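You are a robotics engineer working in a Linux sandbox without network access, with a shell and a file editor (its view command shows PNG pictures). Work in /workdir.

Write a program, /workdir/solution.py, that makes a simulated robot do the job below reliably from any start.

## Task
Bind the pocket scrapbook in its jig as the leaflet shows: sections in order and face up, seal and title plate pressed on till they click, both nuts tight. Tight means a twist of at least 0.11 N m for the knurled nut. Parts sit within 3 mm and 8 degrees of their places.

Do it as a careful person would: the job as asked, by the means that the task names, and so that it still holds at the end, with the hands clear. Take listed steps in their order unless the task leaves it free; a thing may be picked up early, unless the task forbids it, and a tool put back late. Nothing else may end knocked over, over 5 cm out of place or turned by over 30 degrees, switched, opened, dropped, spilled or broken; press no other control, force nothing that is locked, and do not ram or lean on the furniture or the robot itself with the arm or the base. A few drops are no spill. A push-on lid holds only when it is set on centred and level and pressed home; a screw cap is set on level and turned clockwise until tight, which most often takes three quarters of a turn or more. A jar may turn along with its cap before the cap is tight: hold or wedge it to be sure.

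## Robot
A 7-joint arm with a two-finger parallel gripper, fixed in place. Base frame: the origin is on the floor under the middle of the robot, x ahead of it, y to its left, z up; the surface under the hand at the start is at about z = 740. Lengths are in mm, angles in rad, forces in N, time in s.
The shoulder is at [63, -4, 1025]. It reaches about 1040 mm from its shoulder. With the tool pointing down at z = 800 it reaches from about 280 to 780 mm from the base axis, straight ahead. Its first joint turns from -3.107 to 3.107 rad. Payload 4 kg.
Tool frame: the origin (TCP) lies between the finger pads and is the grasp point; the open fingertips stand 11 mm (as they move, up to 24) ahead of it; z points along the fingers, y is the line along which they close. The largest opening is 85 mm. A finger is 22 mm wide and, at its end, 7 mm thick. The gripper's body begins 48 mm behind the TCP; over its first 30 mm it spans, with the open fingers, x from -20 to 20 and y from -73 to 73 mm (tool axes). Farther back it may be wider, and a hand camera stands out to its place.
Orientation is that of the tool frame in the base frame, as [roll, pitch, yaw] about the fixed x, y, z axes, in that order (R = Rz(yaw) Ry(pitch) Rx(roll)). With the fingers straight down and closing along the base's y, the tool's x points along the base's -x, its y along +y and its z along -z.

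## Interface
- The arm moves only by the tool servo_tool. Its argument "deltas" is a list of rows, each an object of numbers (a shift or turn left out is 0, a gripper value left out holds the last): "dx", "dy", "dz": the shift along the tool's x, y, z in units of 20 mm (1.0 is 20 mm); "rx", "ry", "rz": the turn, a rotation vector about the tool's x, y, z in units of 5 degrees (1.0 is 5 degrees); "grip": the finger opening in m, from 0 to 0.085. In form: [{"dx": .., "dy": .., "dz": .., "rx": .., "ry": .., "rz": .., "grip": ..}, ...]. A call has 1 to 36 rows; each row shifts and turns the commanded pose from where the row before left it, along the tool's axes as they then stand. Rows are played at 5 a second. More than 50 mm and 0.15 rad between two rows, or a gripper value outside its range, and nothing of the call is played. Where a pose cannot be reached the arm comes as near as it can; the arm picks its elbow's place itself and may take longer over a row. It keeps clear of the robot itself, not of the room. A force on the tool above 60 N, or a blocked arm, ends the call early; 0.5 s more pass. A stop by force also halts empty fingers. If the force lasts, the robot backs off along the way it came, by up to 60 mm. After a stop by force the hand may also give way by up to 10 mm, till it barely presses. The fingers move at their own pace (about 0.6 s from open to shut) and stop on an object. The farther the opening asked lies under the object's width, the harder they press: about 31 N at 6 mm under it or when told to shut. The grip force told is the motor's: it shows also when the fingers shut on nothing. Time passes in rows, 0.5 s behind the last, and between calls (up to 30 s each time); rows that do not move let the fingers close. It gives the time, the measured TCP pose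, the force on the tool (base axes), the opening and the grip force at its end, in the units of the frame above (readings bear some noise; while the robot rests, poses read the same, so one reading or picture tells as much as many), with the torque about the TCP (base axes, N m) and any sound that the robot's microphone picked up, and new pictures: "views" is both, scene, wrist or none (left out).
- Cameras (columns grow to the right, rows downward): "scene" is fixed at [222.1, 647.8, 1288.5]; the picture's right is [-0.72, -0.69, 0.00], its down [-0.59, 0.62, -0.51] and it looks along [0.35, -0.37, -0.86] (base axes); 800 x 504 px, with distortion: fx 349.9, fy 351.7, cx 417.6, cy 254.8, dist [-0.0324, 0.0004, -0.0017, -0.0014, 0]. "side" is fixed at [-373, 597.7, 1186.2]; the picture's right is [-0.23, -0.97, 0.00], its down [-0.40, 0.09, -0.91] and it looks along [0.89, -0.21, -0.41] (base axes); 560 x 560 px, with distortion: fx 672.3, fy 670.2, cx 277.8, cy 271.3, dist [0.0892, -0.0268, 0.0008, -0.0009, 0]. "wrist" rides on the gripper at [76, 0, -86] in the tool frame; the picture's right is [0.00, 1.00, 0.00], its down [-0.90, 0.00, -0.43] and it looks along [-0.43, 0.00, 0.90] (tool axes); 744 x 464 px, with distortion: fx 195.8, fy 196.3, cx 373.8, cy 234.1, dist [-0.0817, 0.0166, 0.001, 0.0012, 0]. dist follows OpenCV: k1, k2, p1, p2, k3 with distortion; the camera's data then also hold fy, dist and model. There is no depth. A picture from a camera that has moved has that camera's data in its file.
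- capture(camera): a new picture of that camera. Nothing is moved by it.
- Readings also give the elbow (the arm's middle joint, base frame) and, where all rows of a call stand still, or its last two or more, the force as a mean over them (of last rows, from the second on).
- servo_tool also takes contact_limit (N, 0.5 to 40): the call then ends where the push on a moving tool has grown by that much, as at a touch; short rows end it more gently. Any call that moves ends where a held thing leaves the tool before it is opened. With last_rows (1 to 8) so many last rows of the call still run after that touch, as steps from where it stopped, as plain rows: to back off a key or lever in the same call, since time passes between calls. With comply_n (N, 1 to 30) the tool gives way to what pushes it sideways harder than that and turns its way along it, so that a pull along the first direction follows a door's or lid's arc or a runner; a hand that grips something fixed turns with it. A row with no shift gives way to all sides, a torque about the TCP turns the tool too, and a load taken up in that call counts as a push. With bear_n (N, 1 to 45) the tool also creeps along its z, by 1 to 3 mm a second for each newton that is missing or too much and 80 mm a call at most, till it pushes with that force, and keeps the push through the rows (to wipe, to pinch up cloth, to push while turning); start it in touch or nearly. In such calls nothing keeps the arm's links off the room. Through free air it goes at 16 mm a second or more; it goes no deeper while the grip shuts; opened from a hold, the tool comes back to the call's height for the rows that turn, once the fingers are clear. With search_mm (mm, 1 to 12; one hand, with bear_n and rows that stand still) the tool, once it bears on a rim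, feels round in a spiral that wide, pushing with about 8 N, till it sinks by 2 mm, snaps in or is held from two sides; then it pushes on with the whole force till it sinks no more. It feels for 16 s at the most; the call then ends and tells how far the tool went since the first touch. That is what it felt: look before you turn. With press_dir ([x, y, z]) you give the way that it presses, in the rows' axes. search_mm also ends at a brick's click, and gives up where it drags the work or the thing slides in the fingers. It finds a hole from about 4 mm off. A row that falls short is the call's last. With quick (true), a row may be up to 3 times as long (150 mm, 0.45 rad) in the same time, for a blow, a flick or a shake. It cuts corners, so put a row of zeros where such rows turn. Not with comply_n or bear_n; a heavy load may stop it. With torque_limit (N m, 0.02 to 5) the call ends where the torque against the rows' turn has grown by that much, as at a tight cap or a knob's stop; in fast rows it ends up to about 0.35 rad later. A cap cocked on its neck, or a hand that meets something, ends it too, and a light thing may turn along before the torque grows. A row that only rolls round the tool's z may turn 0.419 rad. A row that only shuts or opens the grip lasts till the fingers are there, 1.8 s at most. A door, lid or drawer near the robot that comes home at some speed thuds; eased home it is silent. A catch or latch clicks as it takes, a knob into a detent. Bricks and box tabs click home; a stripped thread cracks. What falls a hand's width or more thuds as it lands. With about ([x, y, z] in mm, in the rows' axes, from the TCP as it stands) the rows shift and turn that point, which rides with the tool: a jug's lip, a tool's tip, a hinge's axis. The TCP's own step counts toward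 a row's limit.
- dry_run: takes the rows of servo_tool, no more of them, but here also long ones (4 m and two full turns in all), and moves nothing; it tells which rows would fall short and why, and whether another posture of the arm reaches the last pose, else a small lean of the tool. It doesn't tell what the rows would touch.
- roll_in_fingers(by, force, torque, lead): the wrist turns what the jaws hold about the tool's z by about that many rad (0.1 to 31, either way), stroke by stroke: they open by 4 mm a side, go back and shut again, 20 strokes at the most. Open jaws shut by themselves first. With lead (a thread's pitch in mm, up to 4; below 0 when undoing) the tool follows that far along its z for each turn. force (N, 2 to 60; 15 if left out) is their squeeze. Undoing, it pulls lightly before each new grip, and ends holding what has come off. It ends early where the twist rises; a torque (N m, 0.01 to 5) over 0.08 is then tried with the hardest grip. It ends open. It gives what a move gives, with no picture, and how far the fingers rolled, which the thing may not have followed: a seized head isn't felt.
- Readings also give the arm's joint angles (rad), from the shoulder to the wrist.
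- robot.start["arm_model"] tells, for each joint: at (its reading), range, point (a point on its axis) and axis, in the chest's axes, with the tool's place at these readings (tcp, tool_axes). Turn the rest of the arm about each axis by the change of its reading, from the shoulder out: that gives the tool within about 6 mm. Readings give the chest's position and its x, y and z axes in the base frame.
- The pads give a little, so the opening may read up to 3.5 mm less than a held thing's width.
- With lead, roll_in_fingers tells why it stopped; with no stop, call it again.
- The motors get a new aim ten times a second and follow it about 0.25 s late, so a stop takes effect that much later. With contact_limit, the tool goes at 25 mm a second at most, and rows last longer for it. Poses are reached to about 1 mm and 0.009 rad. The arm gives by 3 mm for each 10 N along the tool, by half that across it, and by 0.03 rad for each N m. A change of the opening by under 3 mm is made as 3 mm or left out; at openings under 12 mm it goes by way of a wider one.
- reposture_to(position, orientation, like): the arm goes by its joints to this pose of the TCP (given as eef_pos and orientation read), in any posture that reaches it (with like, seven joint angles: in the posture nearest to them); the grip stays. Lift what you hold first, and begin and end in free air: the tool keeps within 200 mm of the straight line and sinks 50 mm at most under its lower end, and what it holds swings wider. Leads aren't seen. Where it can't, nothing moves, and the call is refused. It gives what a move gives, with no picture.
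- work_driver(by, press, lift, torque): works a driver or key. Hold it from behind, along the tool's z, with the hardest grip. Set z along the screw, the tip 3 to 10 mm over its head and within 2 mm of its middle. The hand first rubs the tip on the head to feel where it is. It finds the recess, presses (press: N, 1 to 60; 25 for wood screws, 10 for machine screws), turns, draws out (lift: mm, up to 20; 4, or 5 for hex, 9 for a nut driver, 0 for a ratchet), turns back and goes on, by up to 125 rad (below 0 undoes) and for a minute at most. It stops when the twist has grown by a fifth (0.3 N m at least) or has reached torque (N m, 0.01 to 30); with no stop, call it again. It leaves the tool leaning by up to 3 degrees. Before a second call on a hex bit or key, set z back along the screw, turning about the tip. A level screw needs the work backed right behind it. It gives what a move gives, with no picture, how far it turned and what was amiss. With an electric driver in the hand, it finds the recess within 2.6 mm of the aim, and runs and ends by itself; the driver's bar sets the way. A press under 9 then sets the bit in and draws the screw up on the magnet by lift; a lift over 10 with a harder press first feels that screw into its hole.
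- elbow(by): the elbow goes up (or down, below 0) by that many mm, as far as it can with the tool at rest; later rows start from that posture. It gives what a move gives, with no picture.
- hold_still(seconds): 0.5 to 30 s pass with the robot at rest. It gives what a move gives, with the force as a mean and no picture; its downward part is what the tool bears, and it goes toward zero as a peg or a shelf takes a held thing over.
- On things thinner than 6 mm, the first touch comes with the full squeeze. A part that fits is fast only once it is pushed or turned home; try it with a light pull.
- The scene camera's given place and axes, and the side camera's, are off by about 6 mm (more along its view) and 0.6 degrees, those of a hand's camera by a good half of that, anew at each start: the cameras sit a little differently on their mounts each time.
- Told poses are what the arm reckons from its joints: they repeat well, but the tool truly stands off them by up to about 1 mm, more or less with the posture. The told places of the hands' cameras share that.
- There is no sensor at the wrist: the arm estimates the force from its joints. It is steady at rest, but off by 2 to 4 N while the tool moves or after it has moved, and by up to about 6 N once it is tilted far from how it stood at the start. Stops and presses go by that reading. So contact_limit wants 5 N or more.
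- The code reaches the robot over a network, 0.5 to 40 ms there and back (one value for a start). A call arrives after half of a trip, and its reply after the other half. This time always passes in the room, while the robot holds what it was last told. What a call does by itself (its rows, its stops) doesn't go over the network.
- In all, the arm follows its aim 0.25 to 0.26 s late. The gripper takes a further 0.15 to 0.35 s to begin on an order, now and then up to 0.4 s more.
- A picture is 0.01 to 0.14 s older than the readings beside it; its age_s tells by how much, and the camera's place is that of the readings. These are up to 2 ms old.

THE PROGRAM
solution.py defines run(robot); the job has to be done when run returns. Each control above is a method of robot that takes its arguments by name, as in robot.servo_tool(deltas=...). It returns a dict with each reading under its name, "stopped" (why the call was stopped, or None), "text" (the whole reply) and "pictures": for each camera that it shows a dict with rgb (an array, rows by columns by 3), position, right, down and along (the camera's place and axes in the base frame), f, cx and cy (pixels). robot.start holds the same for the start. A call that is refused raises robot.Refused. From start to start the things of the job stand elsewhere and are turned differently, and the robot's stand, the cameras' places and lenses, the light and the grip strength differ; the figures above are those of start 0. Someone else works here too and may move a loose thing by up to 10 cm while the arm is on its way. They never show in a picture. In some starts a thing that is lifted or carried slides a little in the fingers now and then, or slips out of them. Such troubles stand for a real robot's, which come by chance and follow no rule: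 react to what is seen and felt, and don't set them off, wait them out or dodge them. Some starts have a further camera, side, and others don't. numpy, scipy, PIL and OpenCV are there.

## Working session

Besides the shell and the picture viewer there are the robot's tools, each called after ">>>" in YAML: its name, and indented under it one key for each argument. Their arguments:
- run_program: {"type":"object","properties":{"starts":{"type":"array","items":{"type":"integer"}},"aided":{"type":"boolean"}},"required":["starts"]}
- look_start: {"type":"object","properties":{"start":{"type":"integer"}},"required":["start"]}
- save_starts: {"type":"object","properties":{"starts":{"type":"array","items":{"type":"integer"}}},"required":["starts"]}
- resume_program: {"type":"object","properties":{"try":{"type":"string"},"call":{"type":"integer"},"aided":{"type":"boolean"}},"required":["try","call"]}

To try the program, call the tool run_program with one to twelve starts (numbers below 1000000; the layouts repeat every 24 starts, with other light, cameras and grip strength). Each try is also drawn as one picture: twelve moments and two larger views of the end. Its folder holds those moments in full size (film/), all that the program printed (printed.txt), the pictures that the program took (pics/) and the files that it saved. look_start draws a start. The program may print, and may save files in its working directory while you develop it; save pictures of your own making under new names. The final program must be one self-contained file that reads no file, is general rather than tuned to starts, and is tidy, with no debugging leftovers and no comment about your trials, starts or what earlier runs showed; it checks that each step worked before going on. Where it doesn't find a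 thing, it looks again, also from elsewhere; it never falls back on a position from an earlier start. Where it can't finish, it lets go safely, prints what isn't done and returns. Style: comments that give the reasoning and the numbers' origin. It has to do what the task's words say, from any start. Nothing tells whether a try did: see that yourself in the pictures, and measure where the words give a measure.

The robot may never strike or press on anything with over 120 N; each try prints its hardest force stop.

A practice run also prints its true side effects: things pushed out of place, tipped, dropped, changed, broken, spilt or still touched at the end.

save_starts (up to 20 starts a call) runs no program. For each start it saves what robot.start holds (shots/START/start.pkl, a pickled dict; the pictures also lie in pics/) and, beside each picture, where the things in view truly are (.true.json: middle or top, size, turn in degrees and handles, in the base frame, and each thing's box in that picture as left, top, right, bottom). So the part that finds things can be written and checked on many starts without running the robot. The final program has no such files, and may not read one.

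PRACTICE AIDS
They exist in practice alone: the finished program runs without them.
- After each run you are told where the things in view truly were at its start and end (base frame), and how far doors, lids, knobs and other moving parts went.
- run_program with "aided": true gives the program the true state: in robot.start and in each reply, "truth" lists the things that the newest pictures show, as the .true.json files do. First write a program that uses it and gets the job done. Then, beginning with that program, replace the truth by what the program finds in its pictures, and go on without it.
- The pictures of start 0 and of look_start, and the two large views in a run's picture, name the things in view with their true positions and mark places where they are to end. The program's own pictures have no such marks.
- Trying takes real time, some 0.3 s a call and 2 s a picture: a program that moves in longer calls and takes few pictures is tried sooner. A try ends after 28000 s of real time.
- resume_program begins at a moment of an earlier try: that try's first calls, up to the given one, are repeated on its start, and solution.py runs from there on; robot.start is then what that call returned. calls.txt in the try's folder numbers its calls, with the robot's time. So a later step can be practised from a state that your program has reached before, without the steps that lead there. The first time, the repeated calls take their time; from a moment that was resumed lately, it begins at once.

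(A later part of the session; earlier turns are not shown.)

```bash
cd /workdir; cat src/10_camera.py
```

```text
# ---------------------------------------------------------------- geometry

UP = np.array([0.0, 0.0, 1.0])


def heading(angle):
    """Level unit vector at this angle from the base's x."""
    return np.array([math.cos(angle), math.sin(angle), 0.0])


def bearing(vector):
    return math.atan2(vector[1], vector[0])


def wrap(angle):
    return (angle + math.pi) % (2 * math.pi) - math.pi


def turn(rotation_vector):
    return cv2.Rodrigues(np.asarray(rotation_vector, float))[0]


def turn_vector(matrix):
    return Rotation.from_matrix(matrix).as_rotvec()


def unit(vectors):
    return vectors / (np.linalg.norm(vectors, axis=-1, keepdims=True) + 1e-12)


def at_height(point, z):
    return np.array([point[0], point[1], z], float)


def level_gap(a, b):
    return math.hypot(a[0] - b[0], a[1] - b[1])


def ramp(value, bad, good):
    return float(np.clip((value - bad) / (good - bad), 0, 1))


class Pose:
    """A frame: origin p (mm) and axes R (columns). pose(points) gives its points in the parent frame."""

    def __init__(self, p, R=np.eye(3)):
        self.p, self.R = np.array(p, float), np.array(R, float)

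    @staticmethod
    def level(p, yaw):
        return Pose(p, turn(UP * yaw))

    def __call__(self, points):
        return np.asarray(points, float) @ self.R.T + self.p

    def __matmul__(self, other):
        return Pose(self(other.p), self.R @ other.R)

    def local(self, points):
        return (np.asarray(points, float) - self.p) @ self.R

    def inverse(self):
        return Pose(-self.p @ self.R, self.R.T)

    def shifted(self, by):
        return Pose(self.p + by, self.R)

    def at_height(self, z):
        return Pose(at_height(self.p, z), self.R)

    def along_sight(self, eye, z):
        """Slid along the line from eye to height z: one picture tells a direction much better than a distance."""
        return self.shifted((self.p - eye) * (z - self.p[2]) / (self.p[2] - eye[2]))

    def nudged(self, six):
        """Shifted by six[:3] and turned about its own origin by six[3:], both in the parent's axes."""
        return Pose(self.p + six[:3], turn(six[3:]) @ self.R)

    def spun(self, angle):
        return Pose(self.p, self.R @ turn(UP * angle))

    @property
    def yaw(self):
        return bearing(self.R[:, 0])

    @property
    def tilt(self):
        return math.acos(min(1.0, abs(self.R[2, 2])))


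def swing(point, rotation_vector):
    """The motion that turns things about a point."""
    return Pose(point, turn(rotation_vector)) @ Pose(-point)


def alike(a, b, mm, rad):
    return np.linalg.norm(a.p - b.p) < mm and np.linalg.norm(turn_vector(a.R.T @ b.R)) < rad


# ---------------------------------------------------------------- pictures

def fingertip(opening):
    """How far the fingertips stand ahead of the TCP; felt by touching the table at these openings."""
    return float(np.interp(opening, [0, 16, 28, 40, 54, 66, 85], [24.0, 24.3, 23.9, 22.8, 20.6, 17.4, 11.0]))


def box_corners(xs, ys, zs):
    return np.stack(np.meshgrid(xs, ys, zs, indexing="ij"), -1).reshape(-1, 3).astype(float)


def box_height(pose, half, points):
    """The height of a box's top face, which lies at pose, over or under each point; 0 beside it."""
    heights = points[:, 2] - pose.local(points)[:, 2] / max(pose.R[2, 2], 0.1)
    return heights * (np.abs(pose.local(np.c_[points[:, :2], heights])[:, :2]) < half).all(1)


def hand_hulls(opening):
    """Convex pieces that cover the gripper, in the tool frame: body, then pad, back and links of each finger."""
    tip, half = fingertip(opening), opening / 2
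    hulls = [np.vstack([box_corners((-16, 16), (-35, 35), (-49,)), box_corners((-38, 38), (-45, 45), (-75, -100))])]
    for side in (-1, 1):
        def span(x, inner, outer, *zs):
            return box_corners((-x, x), (side * inner, side * outer), zs)

        knuckle = span(14, half + 6, half + 16, tip - 38)
        hulls += [span(11, half, half + 7.5, tip, tip - 38), np.vstack([span(8, half + 6, half + 10, tip - 8), knuckle]),
                  np.vstack([knuckle, span(19, half + 5, half + 22, tip - 50), span(20, 8, 64 + half / 4, -62, -90)])]
    return hulls


class View:
    """One picture and its camera. mount is the found error of the hand camera's told pose, in its own axes."""

    def __init__(self, picture, mount=np.zeros(6), tool=None, opening=0.0):
        self.rgb = np.asarray(picture["rgb"], np.float32)
        u, _, vt = np.linalg.svd(np.array([picture["right"], picture["down"], picture["along"]], float).T)
        self.told = Pose(picture["position"], u @ vt)
        self.focal = np.array([picture["f"], picture.get("fy", picture["f"])], float)
        self.middle = np.array([picture["cx"], picture["cy"]], float)
        self.dist = np.array(picture.get("dist", np.zeros(5)), float)
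        self.tool, self.opening = tool, opening
        self.remount(mount)
        self.clear = np.ones(self.rgb.shape[:2], np.uint8)
        if tool is not None:
            for hull in hand_hulls(opening):
                self.blank(tool(hull))

    def remount(self, mount):
        self.camera = self.told @ Pose(mount[:3], turn(mount[3:]))

    def recoloured(self, rgb):
        other = copy.copy(self)
        other.rgb = np.asarray(rgb, np.float32)
        return other

    def through_lens(self, rays):
        """The pixels for these slopes (right, down) of the line of sight."""
        x, y = rays[..., 0], rays[..., 1]
        r2 = np.minimum(x * x + y * y, 9.0)  # the lens polynomial means nothing far outside the picture
        k1, k2, p1, p2, k3 = self.dist
        gain = 1 + r2 * (k1 + r2 * (k2 + r2 * k3))
        return self.middle + self.focal * np.stack([x * gain + 2 * p1 * x * y + p2 * (r2 + 2 * x * x),
                                                    y * gain + p1 * (r2 + 2 * y * y) + 2 * p2 * x * y], -1)

    def project(self, points):
        local = self.camera.local(points)
        depth = local[..., 2:]
        return np.where(depth > 1.0, self.through_lens(local[..., :2] / np.maximum(depth, 1.0)), -1e4)

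    def blank(self, hull, margin=2):
        """Leaves out the part of the picture that a convex body covers."""
        local = self.camera.local(hull)
        ring = cv2.convexHull((local[:, :2] / np.maximum(local[:, 2:], 8.0)).astype(np.float32))
        # Points between the corners follow the bend that the wide lens gives a straight edge.
        rays = ring + (np.roll(ring, -1, 0) - ring) * np.linspace(0, 1, 20)[:, None]
        outline = [self.through_lens(rays.reshape(-1, 2)).round().astype(np.int32)]
        cv2.fillPoly(self.clear, outline, 0)
        cv2.polylines(self.clear, outline, True, 0, 2 * margin)

    def sample(self, pixels):
        """Colours at these pixels, and whether each lies in the picture and clear of the hand."""
        grid = pixels.reshape(pixels.shape[0], -1, 2).astype(np.float32)
        colours = cv2.remap(self.rgb, grid, None, cv2.INTER_CUBIC, borderMode=cv2.BORDER_REPLICATE)
        seen = cv2.remap(self.clear, grid, None, cv2.INTER_NEAREST) > 0
        return colours.reshape(pixels.shape[:-1] + (3,)), seen.reshape(pixels.shape[:-1])

    def colours(self, pose, outline):
        """The colours in sight along an outline, lifted off zero so that ratios hold in deep shade."""
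        colours, seen = self.sample(self.project(pose(outline.points.reshape(-1, 3))))
        return np.maximum(colours[seen], 0) + 8 if seen.any() else np.ones((1, 3))

    def plan(self, pose, half, step):
        """The picture redrawn on a plane: rows run along the pose's y, columns along its x."""
        xs, ys = (np.arange(-round(h / step), round(h / step) + 1) * step for h in half)
        points = pose(np.stack(np.broadcast_arrays(xs[None, :], ys[:, None], 0.0), -1))
        return self.sample(self.project(points)) + (points,)


# ---------------------------------------------------------------- fitting outlines to pictures

SAMPLES = 6  # per piece of an outline; their mean profile evens out grain and printed patterns


class Outline:
    """Short pieces of a thing's edges in its own frame.

    points, out (away from the thing) and along are pieces x SAMPLES x 3. sign is +1 where the outside is the
    brighter side, -1 where it is the darker, 0 where that isn't known.
    """

    def __init__(self, points, out, along, sign=0, weight=1.0):
        self.points = np.asarray(points, float)
        self.out, self.along = (np.broadcast_to(v, self.points.shape) for v in (out, along))
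        self.sign, self.weight = (np.broadcast_to(v, len(self.points)).astype(float) for v in (sign, weight))

    def __add__(self, other):
        return Outline(*(np.concatenate([getattr(self, name), getattr(other, name)])
                         for name in ("points", "out", "along", "sign", "weight")))

    def only(self, keep):
        return Outline(self.points[keep], self.out[keep], self.along[keep], self.sign[keep], self.weight[keep])

    def moved(self, by, trust=1.0):
        return Outline(self.points + by, self.out, self.along, self.sign, self.weight * trust)

    def facing(self, eye):
        """Tangent of the angle under which the wall below each piece is seen; below 0 the wall is hidden."""
        sight = eye - self.points.mean(1)
        return (sight * self.out.mean(1)).sum(1) / np.maximum(sight[:, 2], 1.0)

    def upper_rim(self, eye):
        """A wall in view adds its foot as a second edge close by, so its rim is trusted less."""
        return Outline(self.points, self.out, self.along, self.sign,
                       self.weight * np.where(self.facing(eye) > 0.03, 0.3, 1.0))

    def silhouette(self, eye, height):
        """The outer edge of a body of one colour: the foot of walls in view, the rim of the others."""
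        drop = np.where(self.facing(eye) > 0, height, 0.0)[:, None, None] * UP
        return Outline(self.points - drop, self.out, self.along, self.sign, self.weight)


def joined(outlines):
    first, *others = outlines
    return sum(others, first)


def spread(pieces):
    return ((np.arange(pieces * SAMPLES) + 0.5) / (pieces * SAMPLES)).reshape(pieces, SAMPLES, 1)


def line(start, end, out, piece=10.0, **kind):
    start, end = np.asarray(start, float), np.asarray(end, float)
    pieces = max(1, round(np.linalg.norm(end - start) / piece))
    return Outline(start + spread(pieces) * (end - start), out, unit(end - start), **kind)


def polygon(corners, z=0.0, trim=1.5, piece=10.0, **kind):
    """Sides of a polygon, each cut short by trim at its corners, which blur rounds off."""
    corners = np.array([at_height(c, z) for c in corners])
    following = np.roll(corners, -1, 0)
    sense = np.sign(np.cross(corners, following)[:, 2].sum())
    return joined(line(a + unit(b - a) * trim, b - unit(b - a) * trim, sense * np.cross(unit(b - a), UP), piece, **kind)
                  for a, b in zip(corners, following))


def rectangle(half, **kind):
    x, y = half
    return polygon([(x, -y), (x, y), (-x, y), (-x, -y)], **kind)


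def circle(centre, radius, pieces=8, **kind):
    angles = spread(pieces)[..., 0] * 2 * math.pi
    out = np.stack([np.cos(angles), np.sin(angles), 0 * angles], -1)
    return Outline(np.asarray(centre, float) + radius * out, out, np.cross(UP, out), **kind)


def rod(eye, foot, low, high, radius, **kind):
    """The two silhouette lines of an upright rod."""
    foot = np.asarray(foot, float)
    sight = at_height(eye - foot, 0.0)
    side = unit(np.cross(UP, sight))
    left, right = (line(foot + s * radius * side + low * UP, foot + s * radius * side + high * UP, s * side, **kind)
                   for s in (-1, 1))
    return left + right


class Edges:
    """Where a picture shows the pieces of an outline, looked for within reach pixels of a supposed pose."""

    def __init__(self, view, outline, pose, reach):
        world = pose(outline.points)
        pixels = view.project(world)
        along = unit(view.project(world + 0.5 * outline.along @ pose.R.T) - pixels)
        normal = along[..., ::-1] * [1, -1]
        outward = view.project(world + 0.5 * outline.out @ pose.R.T) - pixels
        normal = normal * np.where((normal * outward).sum(-1, keepdims=True) < 0, -1, 1)
        steps = np.arange(-reach - 1.0, reach + 1.01, 0.25)
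        colours, seen = view.sample(pixels[:, :, None] + normal[:, :, None] * steps[:, None])
        profile = colours.mean(1)
        # The step over 1.5 pixels, relative to the brightness there, so that shade and full light count alike.
        step = (profile[:, 6:] - profile[:, :-6]) / (profile.mean((1, 2)) + 40)[:, None, None]
        strength = np.sqrt((step ** 2).mean(-1))
        strength[step.mean(-1) * outline.sign[:, None] < 0] = 0
        offsets, inner = steps[4:-4], strength[:, 1:-1]
        peak = (inner >= strength[:, :-2]) & (inner > strength[:, 2:])
        best = (peak * inner * np.exp(-(offsets / reach) ** 2)).argmax(1)
        rows = np.arange(len(best))
        before, top, after = (strength[rows, best + k] for k in range(3))
        offset = offsets[best] + 0.125 * (before - after) / np.minimum(before - 2 * top + after, -1e-6)
        visible = seen[:, :, len(steps) // 2 - 4:len(steps) // 2 + 5].all((1, 2)) & seen[rows, :, best + 4].all(1)
        found = visible & peak[rows, best] & (top > 0.025)
        self.view, self.outline, self.found, self.visible = view, outline, found, visible
        self.points, self.normal = outline.points[found], normal[found]
        self.target = (pixels * normal).sum(-1).mean(1)[found] + offset[found]
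        self.weight = (outline.weight * np.minimum(top / 0.12, 1.0))[found]

    def errors(self, pose):
        return (self.view.project(pose(self.points)) * self.normal).sum(-1).mean(1) - self.target


EDGE_NOISE = 0.35  # pixels; the scatter of a piece about a good fit


class Fit:
    """The pose of a thing from its outline in one or more views.

    shape(eye) gives the outline as seen from eye (in the thing's frame). The guess holds the result with the
    spreads in sigma (mm, rad; its own axes). Where mount is given, the hand camera's mount is refined too.
    support is the share of the pieces in sight that lie on an edge; shown is the share in sight.
    """

    def __init__(self, views, shape, guess, sigma, reaches=(5, 3, 2, 1.5), mount=None):
        sigma = np.array(sigma if mount is None else (*sigma, *MOUNT_SIGMA), float)
        state = np.zeros(6) if mount is None else np.r_[np.zeros(6), mount]

        def pose_at(values):
            if mount is not None:
                for view in views:
                    view.remount(values[6:])
            return guess @ Pose(values[:3], turn(values[3:6]))

        def errors_at(values):
            pose = pose_at(values)
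            return np.concatenate([e.errors(pose) for e in edges])

        probe = np.tile([1e-2] * 3 + [1e-4] * 3, len(state) // 6)
        for reach in reaches:
            pose = pose_at(state)
            edges = [Edges(view, shape(pose.local(view.camera.p)), pose, reach) for view in views]
            weight = np.concatenate([e.weight for e in edges])
            errors = errors_at(state)
            slopes = np.stack([errors_at(state + d) - errors for d in np.diag(probe)], 1) / probe
            change = np.zeros(len(state))
            for width in np.geomspace(reach, max(reach / 4, 0.5), 6):  # stray edges lose their say step by step
                trust = weight / (1 + ((errors + slopes @ change) / width) ** 2) ** 2 / EDGE_NOISE ** 2
                normal = slopes.T @ (slopes * trust[:, None]) + np.diag(sigma ** -2)
                change = -np.linalg.solve(normal, slopes.T @ (trust * errors) + state / sigma ** 2)
            state = state + change
        self.pose, self.mount, self.edges = pose_at(state), state[6:], edges
        in_sight = sum((e.outline.weight * e.visible).sum() for e in edges)
        self.support = (weight * np.exp(-(errors_at(state) / 0.9) ** 2)).sum() / max(in_sight, 1e-6)
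        self.shown = in_sight / sum(e.outline.weight.sum() for e in edges)


# The hand camera is told to be off by about 3.5 mm (more along its view) and 0.35 degrees.
MOUNT_SIGMA = (5.0, 5.0, 10.0, 0.01, 0.01, 0.01)
```

```bash
cd /workdir; sed -n 1,230p src/30_parts.py
```

```text
# ---------------------------------------------------------------- the parts
# Sizes are measured on the kit. Each part's frame lies in the middle of its top face: x runs across the book,
# away from the spine, and y along the spine, toward the book's head.

TABLE, RACK_FLOOR, TRAY, RAILS, JIG_TOP = 740.0, 743.0, 746.0, 751.0, 758.0
POSTS = np.array([(-19.0, 35.0, 0.0), (-19.0, -35.0, 0.0)])
POST_HEIGHT = 63.0  # over the back cover's underside; the last 4 mm are a cone
BRACKET_HEIGHT = 4.8

JIG_PLATE = rectangle((50, 75), z=-0.8, piece=15)  # its rounded edge shows a little under the top
BRACKET = ((28.6, 54.7), (14.7, 54.7), (14.7, 62.7), (36.6, 62.7), (36.6, 36.7), (28.6, 36.7))
JIG_BRACKETS = joined(polygon([(sx * x, sy * y) for x, y in BRACKET], z=BRACKET_HEIGHT, sign=1)
                      for sx in (-1, 1) for sy in (-1, 1))

# Spreads for a fit (x, y, z in mm; roll, pitch, yaw in rad).
LYING = (4, 4, 4, 0.03, 0.03, 0.1)  # from one picture, which tells little of a tilt
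ASKEW = (4, 4, 8, 0.12, 0.12, 0.1)
FLAT = (2, 2, 0.3, 0.002, 0.002, 0.1)  # on a surface of known height
JUST_GRIPPED = (1, 1, 0.5, 0.015, 0.015, 0.03)
UNMOVED = (0.4, 0.4, 0.3, 0.003, 0.003, 0.005)
SWINGS = (-0.14, -0.07, 0.07, 0.14)  # rad; each step moves a board's end by what a nearby search takes in
NEARBY = (3, 2, 1.5)  # pixels; a search so short doesn't stray onto the edges of things beneath


def jig_shape(eye):
    return JIG_BRACKETS.silhouette(eye, BRACKET_HEIGHT) + JIG_PLATE.upper_rim(eye)


def posts_shape(eye, low, high):
    return joined(rod(eye, post, low, high, 2.4, piece=5) for post in POSTS)


def holes(x):
    return joined(circle((x, y, 0), 2.9, 4, weight=1.5) for y in POSTS[:, 1])


def either_way(*values):
    return (0, *(sign * value for value in values for sign in (1, -1)))


def best(fits):
    return max(fits, key=lambda fit: fit.quality)


def familiar(fit):
    """Glare or shade may hide the colours of a part that was seen there before, so its edges alone count nearly as much."""
    fit.quality = max(fit.quality, fit.outlined - 0.2)
    return fit


def hole_contrast(view, pose, x, y):
    """A hole's colour against the face round it, as a logarithm."""
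    hole, face = (view.colours(pose, circle((x, y, 0), radius, 2)) for radius in (1.0, 5.3))
    return np.log(hole.mean(0) / np.median(face, 0))


def brassiness(face, beyond, spared):
    """From 0 to 1. Brass has much less blue in it than the wood or table beyond, of which so many percent are spared."""
    blue, round_about = np.percentile(face[:, 2] / face[:, 0], 40), np.percentile(beyond[:, 2] / beyond[:, 0], spared)
    return ramp(blue / round_about, 0.95, 0.7) * ramp(np.median(face[:, 1] / face[:, 0]), 0.4, 0.55)


class Part:
    """A kind of loose part: how it is seen and how it is held."""

    name = ""
    half, thick = (0.0, 0.0), 0.0
    place = (0.0, 0.0)  # in the book's frame
    flat = None  # its outline from above
    step = 1.3  # mm a pixel when a picture is searched for it; about what the hand camera gives from 250 mm
    yaws = half_turn(3)  # 1.5 degrees off moves a board's corner by one such pixel
    flips = (0.0,)  # turns that the flat outline doesn't tell apart but the full shape does
    twins = (0.0,)  # turns that pictures from afar don't tell apart
    spins = (0.0,)  # turns that make no difference to the part at all
    least = 0.5  # the quality from which a fit is believed
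    upset = ()  # its form when it has fallen the wrong way up
    lean = None  # of such a form: the turn (about the jaws' length, about their line) from which it falls back
    perches = True  # whether it can come to rest on the book
    tipping_rolls = (0.2, 0.4, 0.6, 0.9)  # rad; a fit finds its way from half the step between them
    rests = ((RAILS, 2.0), (RACK_FLOOR, 1.5), (TABLE, 2.0))  # usual heights, and from how near each is taken as true
    sides = (math.pi / 2, -math.pi / 2)  # where the hand camera may point, in the part's frame
    grip_at = (0.0, 0.0)
    width = 0.0  # between the jaws
    slack = 7.0  # between each open jaw and the part
    tips = -4.5  # the fingertips' height over the part's underside, where there is room for that
    stands = 0.0  # what stands up from its top face
    shifts = (0.0,)  # of the grip along the jaws
    rolls = (0.0,)  # degrees by which the jaws may stand askew to the part's sides
    most_level_roll = 4.0  # for a part that lies level; one finger then stands 4 mm lower on a board than the other
    most_pitch, most_roll = 6.0, 2.0  # degrees that the hand may lean when it sets the part in the book
    most_shift = 12.0  # the gripper's links are 40 mm wide, and have to go between the posts
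    sag = 15.0  # mm kept under it in carrying; it may slide 7 mm down the pads, and tip as much again

    @property
    def small(self):
        """One picture tells neither the distance nor the tilt of a small part."""
        return max(self.half) < 20

    @property
    def spacing(self):
        """Sightings nearer together than this are of the same thing."""
        return max(min(self.half), 6.0)

    def shape(self, eye):
        return self.flat.upper_rim(eye)

    def shapes(self):
        return [self.shape]

    def tint(self, view):
        return view

    def likeness(self, view, pose):
        """From 0 to 1: whether the colours at this pose are the part's. Edges alone fit many things."""
        return 1.0

    def wrong_side(self, views, pose):
        """Whether close pictures show the other side, where both have the same outline."""
        return False

    def fit(self, views, guess, sigma, reaches=(5, 3, 2, 1.5)):
        tinted = [self.tint(view) for view in views]
        fit = max((Fit(tinted, shape, guess, sigma, reaches) for shape in self.shapes()), key=lambda fit: fit.support)
        fit.outlined = fit.support * min(1.0, fit.shown / 0.8)
        fit.quality = fit.outlined * max(self.likeness(view, fit.pose) for view in views)
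        return fit

    def match(self, views, guess):
        return best(self.fit(views, guess.spun(flip), FLAT if self.small else LYING) for flip in self.flips)

    def hinged(self, pose):
        """Poses that keep one edge where pose has it, and swing the opposite one up or down."""
        for axis, angles in ((0, self.tipping_rolls), (1, (0.15, 0.3, 0.45))):
            for way, angle in itertools.product((-1, 1), either_way(*angles)[1:]):
                edge = way * self.half[axis] * heading(axis * math.pi / 2)
                yield pose @ swing(edge, angle * heading((1 - axis) * math.pi / 2))

    def aslant(self, views, pose):
        """The best fit of a part that leans on something, from a level pose that has caught some of its edges."""
        return best(self.fit(views, guess.spun(flip), ASKEW) for guess in self.hinged(pose) for flip in self.flips)

    def distinct(self, fits, eye):
        """The best fit in each direction from the eye, best first."""
        kept = []
        for fit in sorted(fits, key=lambda fit: -fit.quality):
            if all(level_gap(fit.pose.along_sight(eye, k.pose.p[2]).p, k.pose.p) > self.spacing for k in kept):
                kept.append(fit)
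        return kept

    def sightings(self, view, centre, half, rests, known, fallen):
        """Fits of this part in a square of the picture. rests are heights it may lie on, known are earlier poses."""
        fits = [familiar(self.fit([view], pose, FLAT if self.small else LYING)) for pose in known]
        for rest in rests:
            plan = Plan(self.tint(view), at_height(centre, rest + self.thick), half, self.step)
            guesses = plan.matches(self.flat, self.yaws, 0.3, self.spacing)
            fits += [self.match([view], guess) for guess in guesses]
        if fallen and not self.small:
            doubtful = [fit for fit in self.distinct(fits, view.camera.p) if fit.quality < 0.75]
            nearest = sorted(doubtful, key=lambda fit: level_gap(fit.pose.p, centre) / 300 - fit.quality)
            fits += [self.aslant([view], fit.pose) for fit in nearest[:4]]
        return [fit for fit in fits if fit.quality > self.least + 0.25 * fit.pose.tilt]  # a free tilt fits more things

    def nearest(self, pose, other):
        """Of the poses that look the same as pose, the one turned most like other."""
        return min((pose.spun(turned) for turned in self.twins), key=lambda p: abs(wrap(p.yaw - other.yaw)))

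    def centred(self, view, pose):
        return pose

    def resting(self, pose):
        """The height of its top, if it lies about flat on one of its usual rests."""
        flat = pose.tilt < np.interp(sum(self.half), (40, 80), (0.1, 0.04))  # the smaller, the less sure its tilt
        tops = [rest + self.thick for rest, within in self.rests if flat and abs(pose.p[2] - self.thick - rest) < within]
        return tops[0] if tops else None

    def locate(self, views, guess):
        """The full pose from two pictures, the first from about straight above."""
        tilts = [0.12 if reach > 20 else 0.03 for reach in self.half[::-1]]  # a short side shows no tilt
        sigma, eye = (4, 4, 4, *tilts, 0.1), views[0].camera.p
        if self.small:
            above = self.centred(views[0], self.fit(views[:1], guess, FLAT).pose)
            heights = np.arange(max(above.p[2] - 14, TABLE + self.thick), above.p[2] + 15)
            z = max(heights, key=lambda z: self.fit(views[1:], above.along_sight(eye, z), UNMOVED, (1.5,)).quality)
            fit = self.fit(views, above.along_sight(eye, z), sigma, (2, 1.5))
            z = self.resting(fit.pose) or max(fit.pose.p[2], TABLE + self.thick)
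            fit.pose = Pose.level(above.along_sight(eye, z).p, fit.pose.yaw)
            return familiar(fit)
        guesses = [guess.along_sight(eye, guess.p[2] + rise) for rise in (-3, 0, 3)]
        fits = [self.fit(views, guess, sigma, (7, 5, 3, 2, 1.5))] + [self.fit(views, g, sigma, NEARBY) for g in guesses]
        fit = best(map(familiar, fits))
        if fit.quality < 0.6:
            fit = best([fit, self.aslant(views, guess)])
        if self.resting(fit.pose):
            flat = fit.pose.along_sight(eye, self.resting(fit.pose))
            fit = self.fit(views, Pose.level(flat.p, flat.yaw), FLAT, NEARBY)
        return familiar(fit)

    def firmest(self, views, pose, shifts, sigma):
        return max((self.fit(views, pose @ shift, sigma, NEARBY) for shift in shifts), key=lambda fit: fit.support)

    def slips(self, side, pads):
        """How it may move in jaws that hold it at pads: down, along them, or round the line between them."""
        along, across = heading(side), heading(side + math.pi / 2)
        slips = [Pose(mm * UP) for mm in (0, -3, -6, 3)]
        if self.small:
            return slips
        return slips + [Pose(mm * along) for mm in (-8, -4, 4, 8)] + [swing(pads, a * across) for a in SWINGS]

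    def in_jaws(self, view, pose, side, pads):
        """The fit of a part that was held at pose, but may have moved in the jaws."""
        along = np.abs(heading(side)[:2])
        sigma = (0.3, 0.3, 1.5, 0.005, 0.005, 0.02) if self.small else (*(1 + 2 * along), 1, *(0.05 - 0.035 * along), 0.03)
        return self.firmest([view], pose, self.slips(side, pads), sigma)

    def on_book(self, views, seat):
        """The fit of a board at its seat or stuck above it; if it isn't there, that of the board beneath."""
        rises = (0, -self.thick, *range(4, round(JIG_TOP + POST_HEIGHT - seat.p[2]) + 6, 4))
        return self.firmest(views, seat, [Pose(rise * UP) for rise in rises], (1, 1, 1.5, 0.04, 0.06, 0.02))

    def corners(self):
        x, y = self.half
        return box_corners((-x, x), (-y, y), (0, -self.thick))

    def underside(self, inset=0.0):
        xs, ys = (np.linspace(inset - reach, reach - inset, math.ceil(reach / 2) + 1) for reach in self.half)
        return box_corners(xs, ys, (-self.thick,))
```

```bash
cd /workdir; cat dev/t129.py; cat dev/resume.py; cat /tmp/m.py; cat dev/build.sh; grep -n "def lv" -A14 dev/*.py | head -40; grep -n "def pick" -A8 dev/*.py | head -20; grep -n "class Plan" -A60 src/15_search.py
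```

```text
from st import *
def load(run,call=None):
    job=state(run,call)
    for p in (STRIP,PLATE,SEAL,NUT,*BOARDS): job.stock.others.setdefault(p.upset[0],[])
    return job
def scan(run,call,part,ns,half=270,rests=(TABLE,RAILS),forms=None):
    job=load(run,call); job.stock.last_seen=job.stock.layout
    for n in ns:
        v=lv(pick(run,n),None)
        for form in forms or (part,*part.upset):
            job.stock.others[form]=[]; t=time.time()
            r=job.stock.note(v,form,v.camera.p,half,rests)
            if r: print(n,form.name,[(PP(t.pose,job.stock.layout),round(float(t.quality),2)) for t in r],f'{time.time()-t:.1f}s',flush=True)
if __name__=='__main__':
    scan('035_start223',441,STRIP,[155,156,157,158,159,160,173,174,175,176,177,178,179,180],forms=STRIP.upset)
    scan('034_start213',488,PLATE,[165,166,167,170,172,173,174,175,176,177,178])


# ---- dev harness: goes on from a saved state
def _resume(robot,path):
    job=_load('/workdir/runs/'+path,robot); _J[0]=job
    for p in (STRIP,PLATE,SEAL,NUT,*BOARDS): job.stock.others.setdefault(p.upset[0],[])
    job.arm.read(robot.hold_still(seconds=0.5)); job.arm.aim=job.arm.pose
    return job
def _lost(job,part,at):
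    job.stock.tracks(part).clear() if part is not NUT else None
    job.stock.disturbed.add(part); job.stock.last_seen=job.stock.layout@Pose.level(at[:3],at[3])
def _steps(job,*steps):
    for s in steps:
        t=job.attempt(*s); log('RESULT',t); print(t)
    job.withdraw()
def run(robot):
    try: _main(robot)
    except TooLong: log('TOO LONG'); print('too long')
    except Exception: log(traceback.format_exc()); print('EXCEPTION')
def _main(robot):
    CAP[0]=34
    job=_resume(robot,'060_start271/state358.pkl'); b=BOARDS[-1]
    job.stock.boards.remove(job.stock.named(b)[b]); job.stock.disturbed.add(b)
    job.stock.last_seen=job.arm.pose.at_height(830)@Pose((0,0,0),np.diag([1,-1,-1]))
    _steps(job,(job.thread,b))
#!/bin/bash
# build.sh [extra files]: concatenates src/*.py (+extras) into solution.py
cd /workdir; cat src/*.py "$@" > solution.py; python -m py_compile solution.py && wc -l solution.py
dev/lib.py:6:def lv(f,mount=np.zeros(6)):
dev/lib.py-7-    d=json.load(open(f+'.json')); d['rgb']=cv2.imread(f+'.png')[...,::-1]
dev/lib.py-8-    tool=Pose(d['eef'],Rotation.from_euler('xyz',d['ori']).as_matrix()) if 'eef' in d else None
dev/lib.py-9-    v=View(d,np.array(d['mount']) if mount is None else mount,tool,d.get('opening',0)); v.d=d; return v
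dev/lib.py-10-def sv(s,k,mount=np.zeros(6)): return lv(f'/workdir/sv/{s}/v{k:02d}',mount)
dev/lib.py-11-def tr(s): return {k.replace(' section',''):v for k,v in json.load(open(f'/workdir/sv/{s}/truth.json')).items()}
dev/lib.py-12-def tpose(t,z=None): return Pose.level(t['centre'][:2]+[t['foot_top_z'][1] if z is None else z],math.radians(t['yaw']))
dev/lib.py-13-def draw(view,shape,pose,S=3,pad=15,size=None,edges=True):
dev/lib.py-14-    o=shape(pose.local(view.camera.p)); uv=view.project(pose(o.points)); f=uv.reshape(-1,2)
dev/lib.py-15-    H,W=view.rgb.shape[:2]
dev/lib.py-16-    lo=np.clip(f.min(0)-pad,0,[W-20,H-20]).astype(int); hi=np.clip(f.max(0)+pad,lo+20,[W,H]).astype(int)
dev/lib.py-17-    if size: S=min(size[0]/(hi-lo)[0],size[1]/(hi-lo)[1])
dev/lib.py-18-    im=cv2.resize(view.rgb[lo[1]:hi[1],lo[0]:hi[0],::-1].clip(0,255).astype(np.uint8),None,fx=S,fy=S,interpolation=cv2.INTER_CUBIC)
dev/lib.py-19-    if not edges: return im
dev/lib.py-20-    e=Edges(view,o,pose,1.5); err=np.full(len(uv),9.); err[e.found]=e.errors(pose)
dev/e3.py:18:def pick(a,P,shape,w,t,tag,depth=2):
dev/e3.py-19-    for k in range(3):
dev/e3.py-20-        hand=Pose([0,0,fingertip(w)-depth-t],FLIP); G=P@hand.inverse()
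dev/e3.py-21-        a.move(Pose(at_height(a.aim.p,max(a.aim.p[2],860)),a.aim.R),G.shifted(UP*90),grip=w+18); a.move(G.shifted(UP*40))
dev/e3.py-22-        P=Fit([save(a.look(),tag,a)],shape,P,(4,4,.5,.005,.005,.1),(8,5,3,2,1.5)).pose; G=P@hand.inverse()
dev/e3.py-23-        a.move(G,step=20); a.grip(max(w-10,0)); say(a,'grip '+tag)
dev/e3.py-24-        if a.move(G.shifted(UP*90),step=20): break
dev/e3.py-25-        say(a,'LOST')
dev/e3.py-26-    return inhand(a,hand,shape,tag)
--
dev/ex.py:18:def pick(a,P,shape,w,t,tag,depth=2,pitch=0):
dev/ex.py-19-    for k in range(3):
dev/ex.py-20-        hand=Pose([0,0,fingertip(w)])@Pose([0,0,0],turn([0,-pitch,0]))@Pose([0,0,-depth-t],FLIP); G=P@hand.inverse()
dev/ex.py-21-        a.move(Pose(at_height(a.aim.p,max(a.aim.p[2],860)),a.aim.R),G.shifted(UP*90),grip=w+18); a.move(G.shifted(UP*40))
dev/ex.py-22-        P=Fit([save(a.look(),tag,a)],shape,P,(4,4,.5,.005,.005,.1),(8,5,3,2,1.5)).pose; G=P@hand.inverse()
dev/ex.py-23-        a.move(G,step=20); a.grip(max(w-10,0))
dev/ex.py-24-        if a.move(G.shifted(UP*90),step=20): break
dev/ex.py-25-        say(a,'LOST')
dev/ex.py-26-    return inhand(a,hand,shape,tag)
--
5:class Plan:
6-    """A picture redrawn from above on a level plane, to be searched for outlines."""
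7-
8-    def __init__(self, view, centre, half, step):
9-        self.view, self.step = view, step
10-        self.rgb, self.seen, self.points = view.plan(Pose(centre), (half, half), step)
11-        # Very flat lines of sight smear the picture beyond use.
12-        sight = view.camera.p - self.points
13-        self.seen &= sight[..., 2] > 0.42 * np.linalg.norm(sight, axis=-1)
14-        smooth = cv2.GaussianBlur(self.rgb, (0, 0), 0.7)
15-        level = smooth.mean(-1, keepdims=True) + 40
16-        gx, gy = (cv2.Sobel(smooth, cv2.CV_32F, dx, 1 - dx) / 8 / level for dx in (1, 0))
17-        self.steepness = np.sqrt((gx * gx + gy * gy).mean(-1))
18-        # An edge's direction as a doubled angle is the same for either sense of the step, and sums to
19-        # nothing over a pattern. Its length nears 1 for a clear edge, however strong.
20-        scale = self.seen / (self.steepness ** 2 + 0.025 ** 2)
21-        self.field = [cv2.GaussianBlur((part.mean(-1) * scale).astype(np.float32), (0, 0), 0.6)
22-                      for part in (gx * gx - gy * gy, 2 * gx * gy)]
23-
24-    def scores(self, outline, yaw):
25-        """For each place, the mean agreement of the edges there with the outline at this yaw (1 at best)."""
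26-        R = turn(UP * yaw)
27-        points = outline.points.reshape(-1, 3) @ R.T
28-        angle = np.arctan2(*(outline.out.reshape(-1, 3) @ R.T)[:, 1::-1].T)
29-        weight = np.repeat(outline.weight, SAMPLES) / outline.weight.sum() / SAMPLES
30-        cells = np.round(points[:, 1::-1] / self.step).astype(int)
31-        half = np.abs(cells).max(0)
32-        total = 0
33-        for part, wave in zip(self.field, (np.cos, np.sin)):
34-            kernel = np.zeros(2 * half + 1, np.float32)
35-            np.add.at(kernel, tuple((cells + half).T), weight * wave(2 * angle))
36-            total = total + cv2.filter2D(part, -1, kernel, borderType=cv2.BORDER_CONSTANT)
37-        return total
38-
39-    def score(self, outline, pose):
40-        return self.scores(outline, pose.yaw).flat[np.linalg.norm(self.points - pose.p, axis=-1).argmin()]
41-
42-    def matches(self, outline, yaws, least, apart, most=12):
43-        """The best places and yaws for a flat outline, at least apart mm from each other."""
44-        best, which = np.full(self.seen.shape, -1.0, np.float32), np.zeros(self.seen.shape)
45-        for yaw in yaws:
46-            scores = self.scores(outline, yaw)
47-            which[scores > best] = yaw
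48-            best = np.maximum(best, scores)
49-        found = []
50-        while len(found) < most and best.max() > least:
51-            cell = np.unravel_index(best.argmax(), best.shape)
52-            found.append(Pose.level(self.points[cell], which[cell]))
53-            cv2.circle(best, (int(cell[1]), int(cell[0])), round(apart / self.step), -1.0, -1)
54-        return found
55-
56-
57-def half_turn(step_degrees):
58-    return np.radians(np.arange(0, 180, step_degrees))
```

```bash
cd /workdir; cat dev/st.py; ls runs | tail -5; ls runs/070_start284/*.png | tail -52 | xargs -n1 basename | tr '\n' ' '; ls runs/070_start283/v*.png | tail -16 | xargs -n1 basename | tr '\n' ' '; sed -n 230,330p src/30_parts.py
```

```text
from t61 import *
import pickle
_PARTS={p.name:p for p in [v for v in list(globals().values()) if isinstance(v,Part)]+BOARDS+[f for q in (STRIP,PLATE,SEAL,NUT,*BOARDS) for f in q.upset]}
G=globals()
def state(run,call=None):
    fs=sorted(glob.glob(f'/workdir/runs/{run}/state*.pkl'),key=lambda f:int(f.split('state')[-1][:-4]))
    f=[f for f in fs if call is None or int(f.split('state')[-1][:-4])<=call][-1]
    class U(pickle.Unpickler):
        def persistent_load(self,n): return G[n[2:]] if n[:2]=='C:' else None if n in('ROBOT','REPLY') else [] if n=='VIEWS' else _PARTS[n]
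    return U(open(f,'rb')).load()
def PP(p,ref):
    q=ref.inverse()@p; return f"({q.p[0]:.1f},{q.p[1]:.1f},{p.p[2]:.1f} y{math.degrees(q.yaw):.1f} t{math.degrees(q.tilt):.1f})"
def overlay(job,v,z=743,half=(400,230),step=0.6,at=(0,0)):
    lay=job.stock.layout; c=(lay@Pose((*at,0))).at_height(z); rgb,_,_=v.plan(c,half,step); im=np.ascontiguousarray(rgb[::-1,:,::-1].clip(0,255).astype(np.uint8))
    def px(p): q=c.local(p); return (int(round((q[0]+half[0])/step)),int(round((half[1]-q[1])/step)))
    for pose,h in job.stock.blocks(np.zeros(3)):
        if abs(pose.p[2]-z)<1:
            pts=[px(pose((a*h[0],b*h[1],0))) for a,b in((1,1),(1,-1),(-1,-1),(-1,1))]; cv2.polylines(im,[np.array(pts)],True,(255,0,0),1)
    return im
070_start281
070_start282
070_start283
070_start284
070_start285
v185_glimpse.png v186_close_in.png v187_lift.png v188_offer.png v189_view_book.png v190_view_book.png v191_find.png v192_glimpse.png v193_close_in.png v194_glimpse.png v195_close_in.png v196_lift.png v197_view_book.png v198_view_book.png v199_refind_book.png v200_refind_book.png v201_refind_book.png v202_refind_book.png v203_view_book.png v204_view_book.png v205_find.png v206_glimpse.png v207_close_in.png v208_glimpse.png v209_close_in.png v210_glimpse.png v211_close_in.png v212_glimpse.png v213_close_in.png v214_glimpse.png v215_glimpse.png v216_close_in.png v217_glimpse.png v218_glimpse.png v219_glimpse.png v220_glimpse.png v221_glimpse.png v222_glimpse.png v223_close_in.png v224_glimpse.png v225_glimpse.png v226_glimpse.png v227_view_book.png v228_view_book.png v229_find.png v230_glimpse.png v231_close_in.png v232_glimpse.png v233_close_in.png v234_lift.png v235_offer.png v236_offer.png v166_glimpse.png v167_glimpse.png v168_close_in.png v169_lift.png v170_glimpse.png v171_close_in.png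 v172_lift.png v173_offer.png v174_offer.png v175_view_book.png v176_view_book.png v177_glimpse.png v178_close_in.png v179_lift.png v180_offer.png v181_offer.png 
class Section(Part):
    half, thick, width = (27.0, 53.0), 4.4, 54.0
    flat = rectangle(half)
    flips = (0.0, math.pi)
    shifts = either_way(12, 24, 35, 45)
    rolls = either_way(2, 4, 8, 13, 19)

    def __init__(self, name):
        self.name = name

    def shape(self, eye):
        return self.flat.upper_rim(eye) + holes(POSTS[0, 0])

    def likeness(self, view, pose):
        """A busy print can pass for holes, so the margin between the holes must also be plain."""
        rgb, seen, _ = view.plan(pose @ Pose((POSTS[0, 0], 0, 0)), (5, 26), 1.0)
        grey = np.log(np.maximum(rgb.mean(-1), 0) + 40)
        busy = np.abs(cv2.GaussianBlur(grey, (0, 0), 0.8) - cv2.GaussianBlur(grey, (0, 0), 3))
        pierced = max(np.abs(hole_contrast(view, pose, x, y)).max() for x, y, _ in POSTS)
        return ramp(busy[seen].mean() if seen.any() else 0.05, 0.2, 0.0) * ramp(pierced, -0.15, 0.25)

    @staticmethod
    def printing(view, pose):
        """The page's fine detail, which a shadow's edge doesn't have: 0.015 at most on a back, and over 0.02 on a face."""
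        rgb, seen, _ = view.plan(pose @ Pose((7, 0, 0)), (15, 44), 1.0)
        seen &= rgb.min(-1) < 240  # glare wipes out any print
        grey = cv2.GaussianBlur(rgb.mean(-1), (0, 0), 0.6)
        paper = cv2.medianBlur(grey, 5)
        detail = np.abs(grey - paper) / np.maximum(paper + 40, 110)  # in deep shade the grain would pass for print
        return np.percentile(detail[seen], 90) if seen.mean() > 0.3 else math.nan

    def wrong_side(self, views, pose):
        return (np.fmax.reduce([self.printing(view, pose) for view in views]) < 0.017) != bool(self.lean)


class FrontCover(Section):
    half, thick, width = (28.0, 54.0), 3.0, 56.0
    flat = rectangle(half)
    paper = polygon([(27.3, -53.1), (27.3, 53.1), (-9.5, 53.1), (-9.5, -53.1)], sign=-1)  # pale, on a dark board
    spine = polygon([(-9.5, -54), (-9.5, 54), (-28, 54), (-28, -54)])

    def shape(self, eye):
        return self.paper + self.spine.only(self.spine.out[:, 0, 0] < 0.5).upper_rim(eye) + holes(POSTS[0, 0])


class BackCover(Part):
    """It is taken by both posts: they stand clear of whatever the cover lies on or against."""

    name = "back cover"
    half, thick = (28.0, 54.0), 3.0
    paper = rectangle((24, 50), sign=-1)  # pale, inside a dark border
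    border = rectangle((27.9, 53.8), sign=1, weight=0.5)
    flat = paper + border
    flips = (0.0, math.pi)
    sides = (0.0, math.pi)
    grip_at, width, slack, tips = (POSTS[0, 0], 0.0), 74.8, 5.1, 28.0
    stands = POST_HEIGHT - thick
    rolls = either_way(2)
    most_pitch = 30.0  # the posts keep the fingers well clear of the jig
    sag = 34.0  # the posts can slide far along the pads, and its free edge swings 47 mm from them

    def board(self, eye):
        return self.paper + self.border.silhouette(eye, self.thick)

    def shape(self, eye):
        return self.board(eye) + posts_shape(eye, 2, 55)

    def likeness(self, view, pose):
        border, paper = (view.colours(pose, rectangle(half)).mean(-1) for half in ((26, 52), (20, 46)))
        return ramp(np.percentile(border, 70) / np.median(paper), 0.8, 0.6)

    def slips(self, side, pads):
        """Either round post may also slide along its pad by itself."""
        return super().slips(side, pads) + [swing(post, angle * UP) for post in POSTS for angle in SWINGS]

    def match(self, views, guess):
        # A tilt swings the posts far out of place, so the board alone gives it first.
        guess = Fit(views, self.board, guess, ASKEW, (7, 5, 3, 2)).pose
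        return best(self.fit(views, guess.spun(flip), LYING, (8, 5, 3, 2, 1.5)) for flip in self.flips)


class Strip(Part):
    name, place = "brass strip", (POSTS[0, 0], 0.0)
    half, thick, width, slack = (8.0, 51.0), 3.0, 16.0, 4.5
    rests = ((RAILS, 4.0), (RACK_FLOOR, 1.5), (TABLE, 2.0))  # its stand is as high as the rails
    flat = rectangle(half) + holes(0)
    twins = spins = (0.0, math.pi)
    tipping_rolls = ()
    shifts = either_way(6, 12, 24, 41)
    rolls = either_way(4, 8, 12, 20, 30)
    most_level_roll, most_pitch, most_roll = 12.0, 10.0, 4.0  # it is narrow, so both fingers still reach it

    def shape(self, eye):
        return rectangle(self.half).upper_rim(eye) + holes(0)

    def likeness(self, view, pose):
        """A rail looks the same all along. Each hole, dark or pale, stands out from the brass 7 mm before and behind it."""
        face = np.maximum(view.plan(pose, (2, POSTS[0, 1] + 8), 1.0)[0], 0) + 8
        spots = np.abs(np.log(face[7:-7] / np.sqrt(face[:-14] * face[14:]))).max(-1).mean(1)
        pierced = min(spots[:3].mean(), spots[-3:].mean()) - np.median(spots)
```

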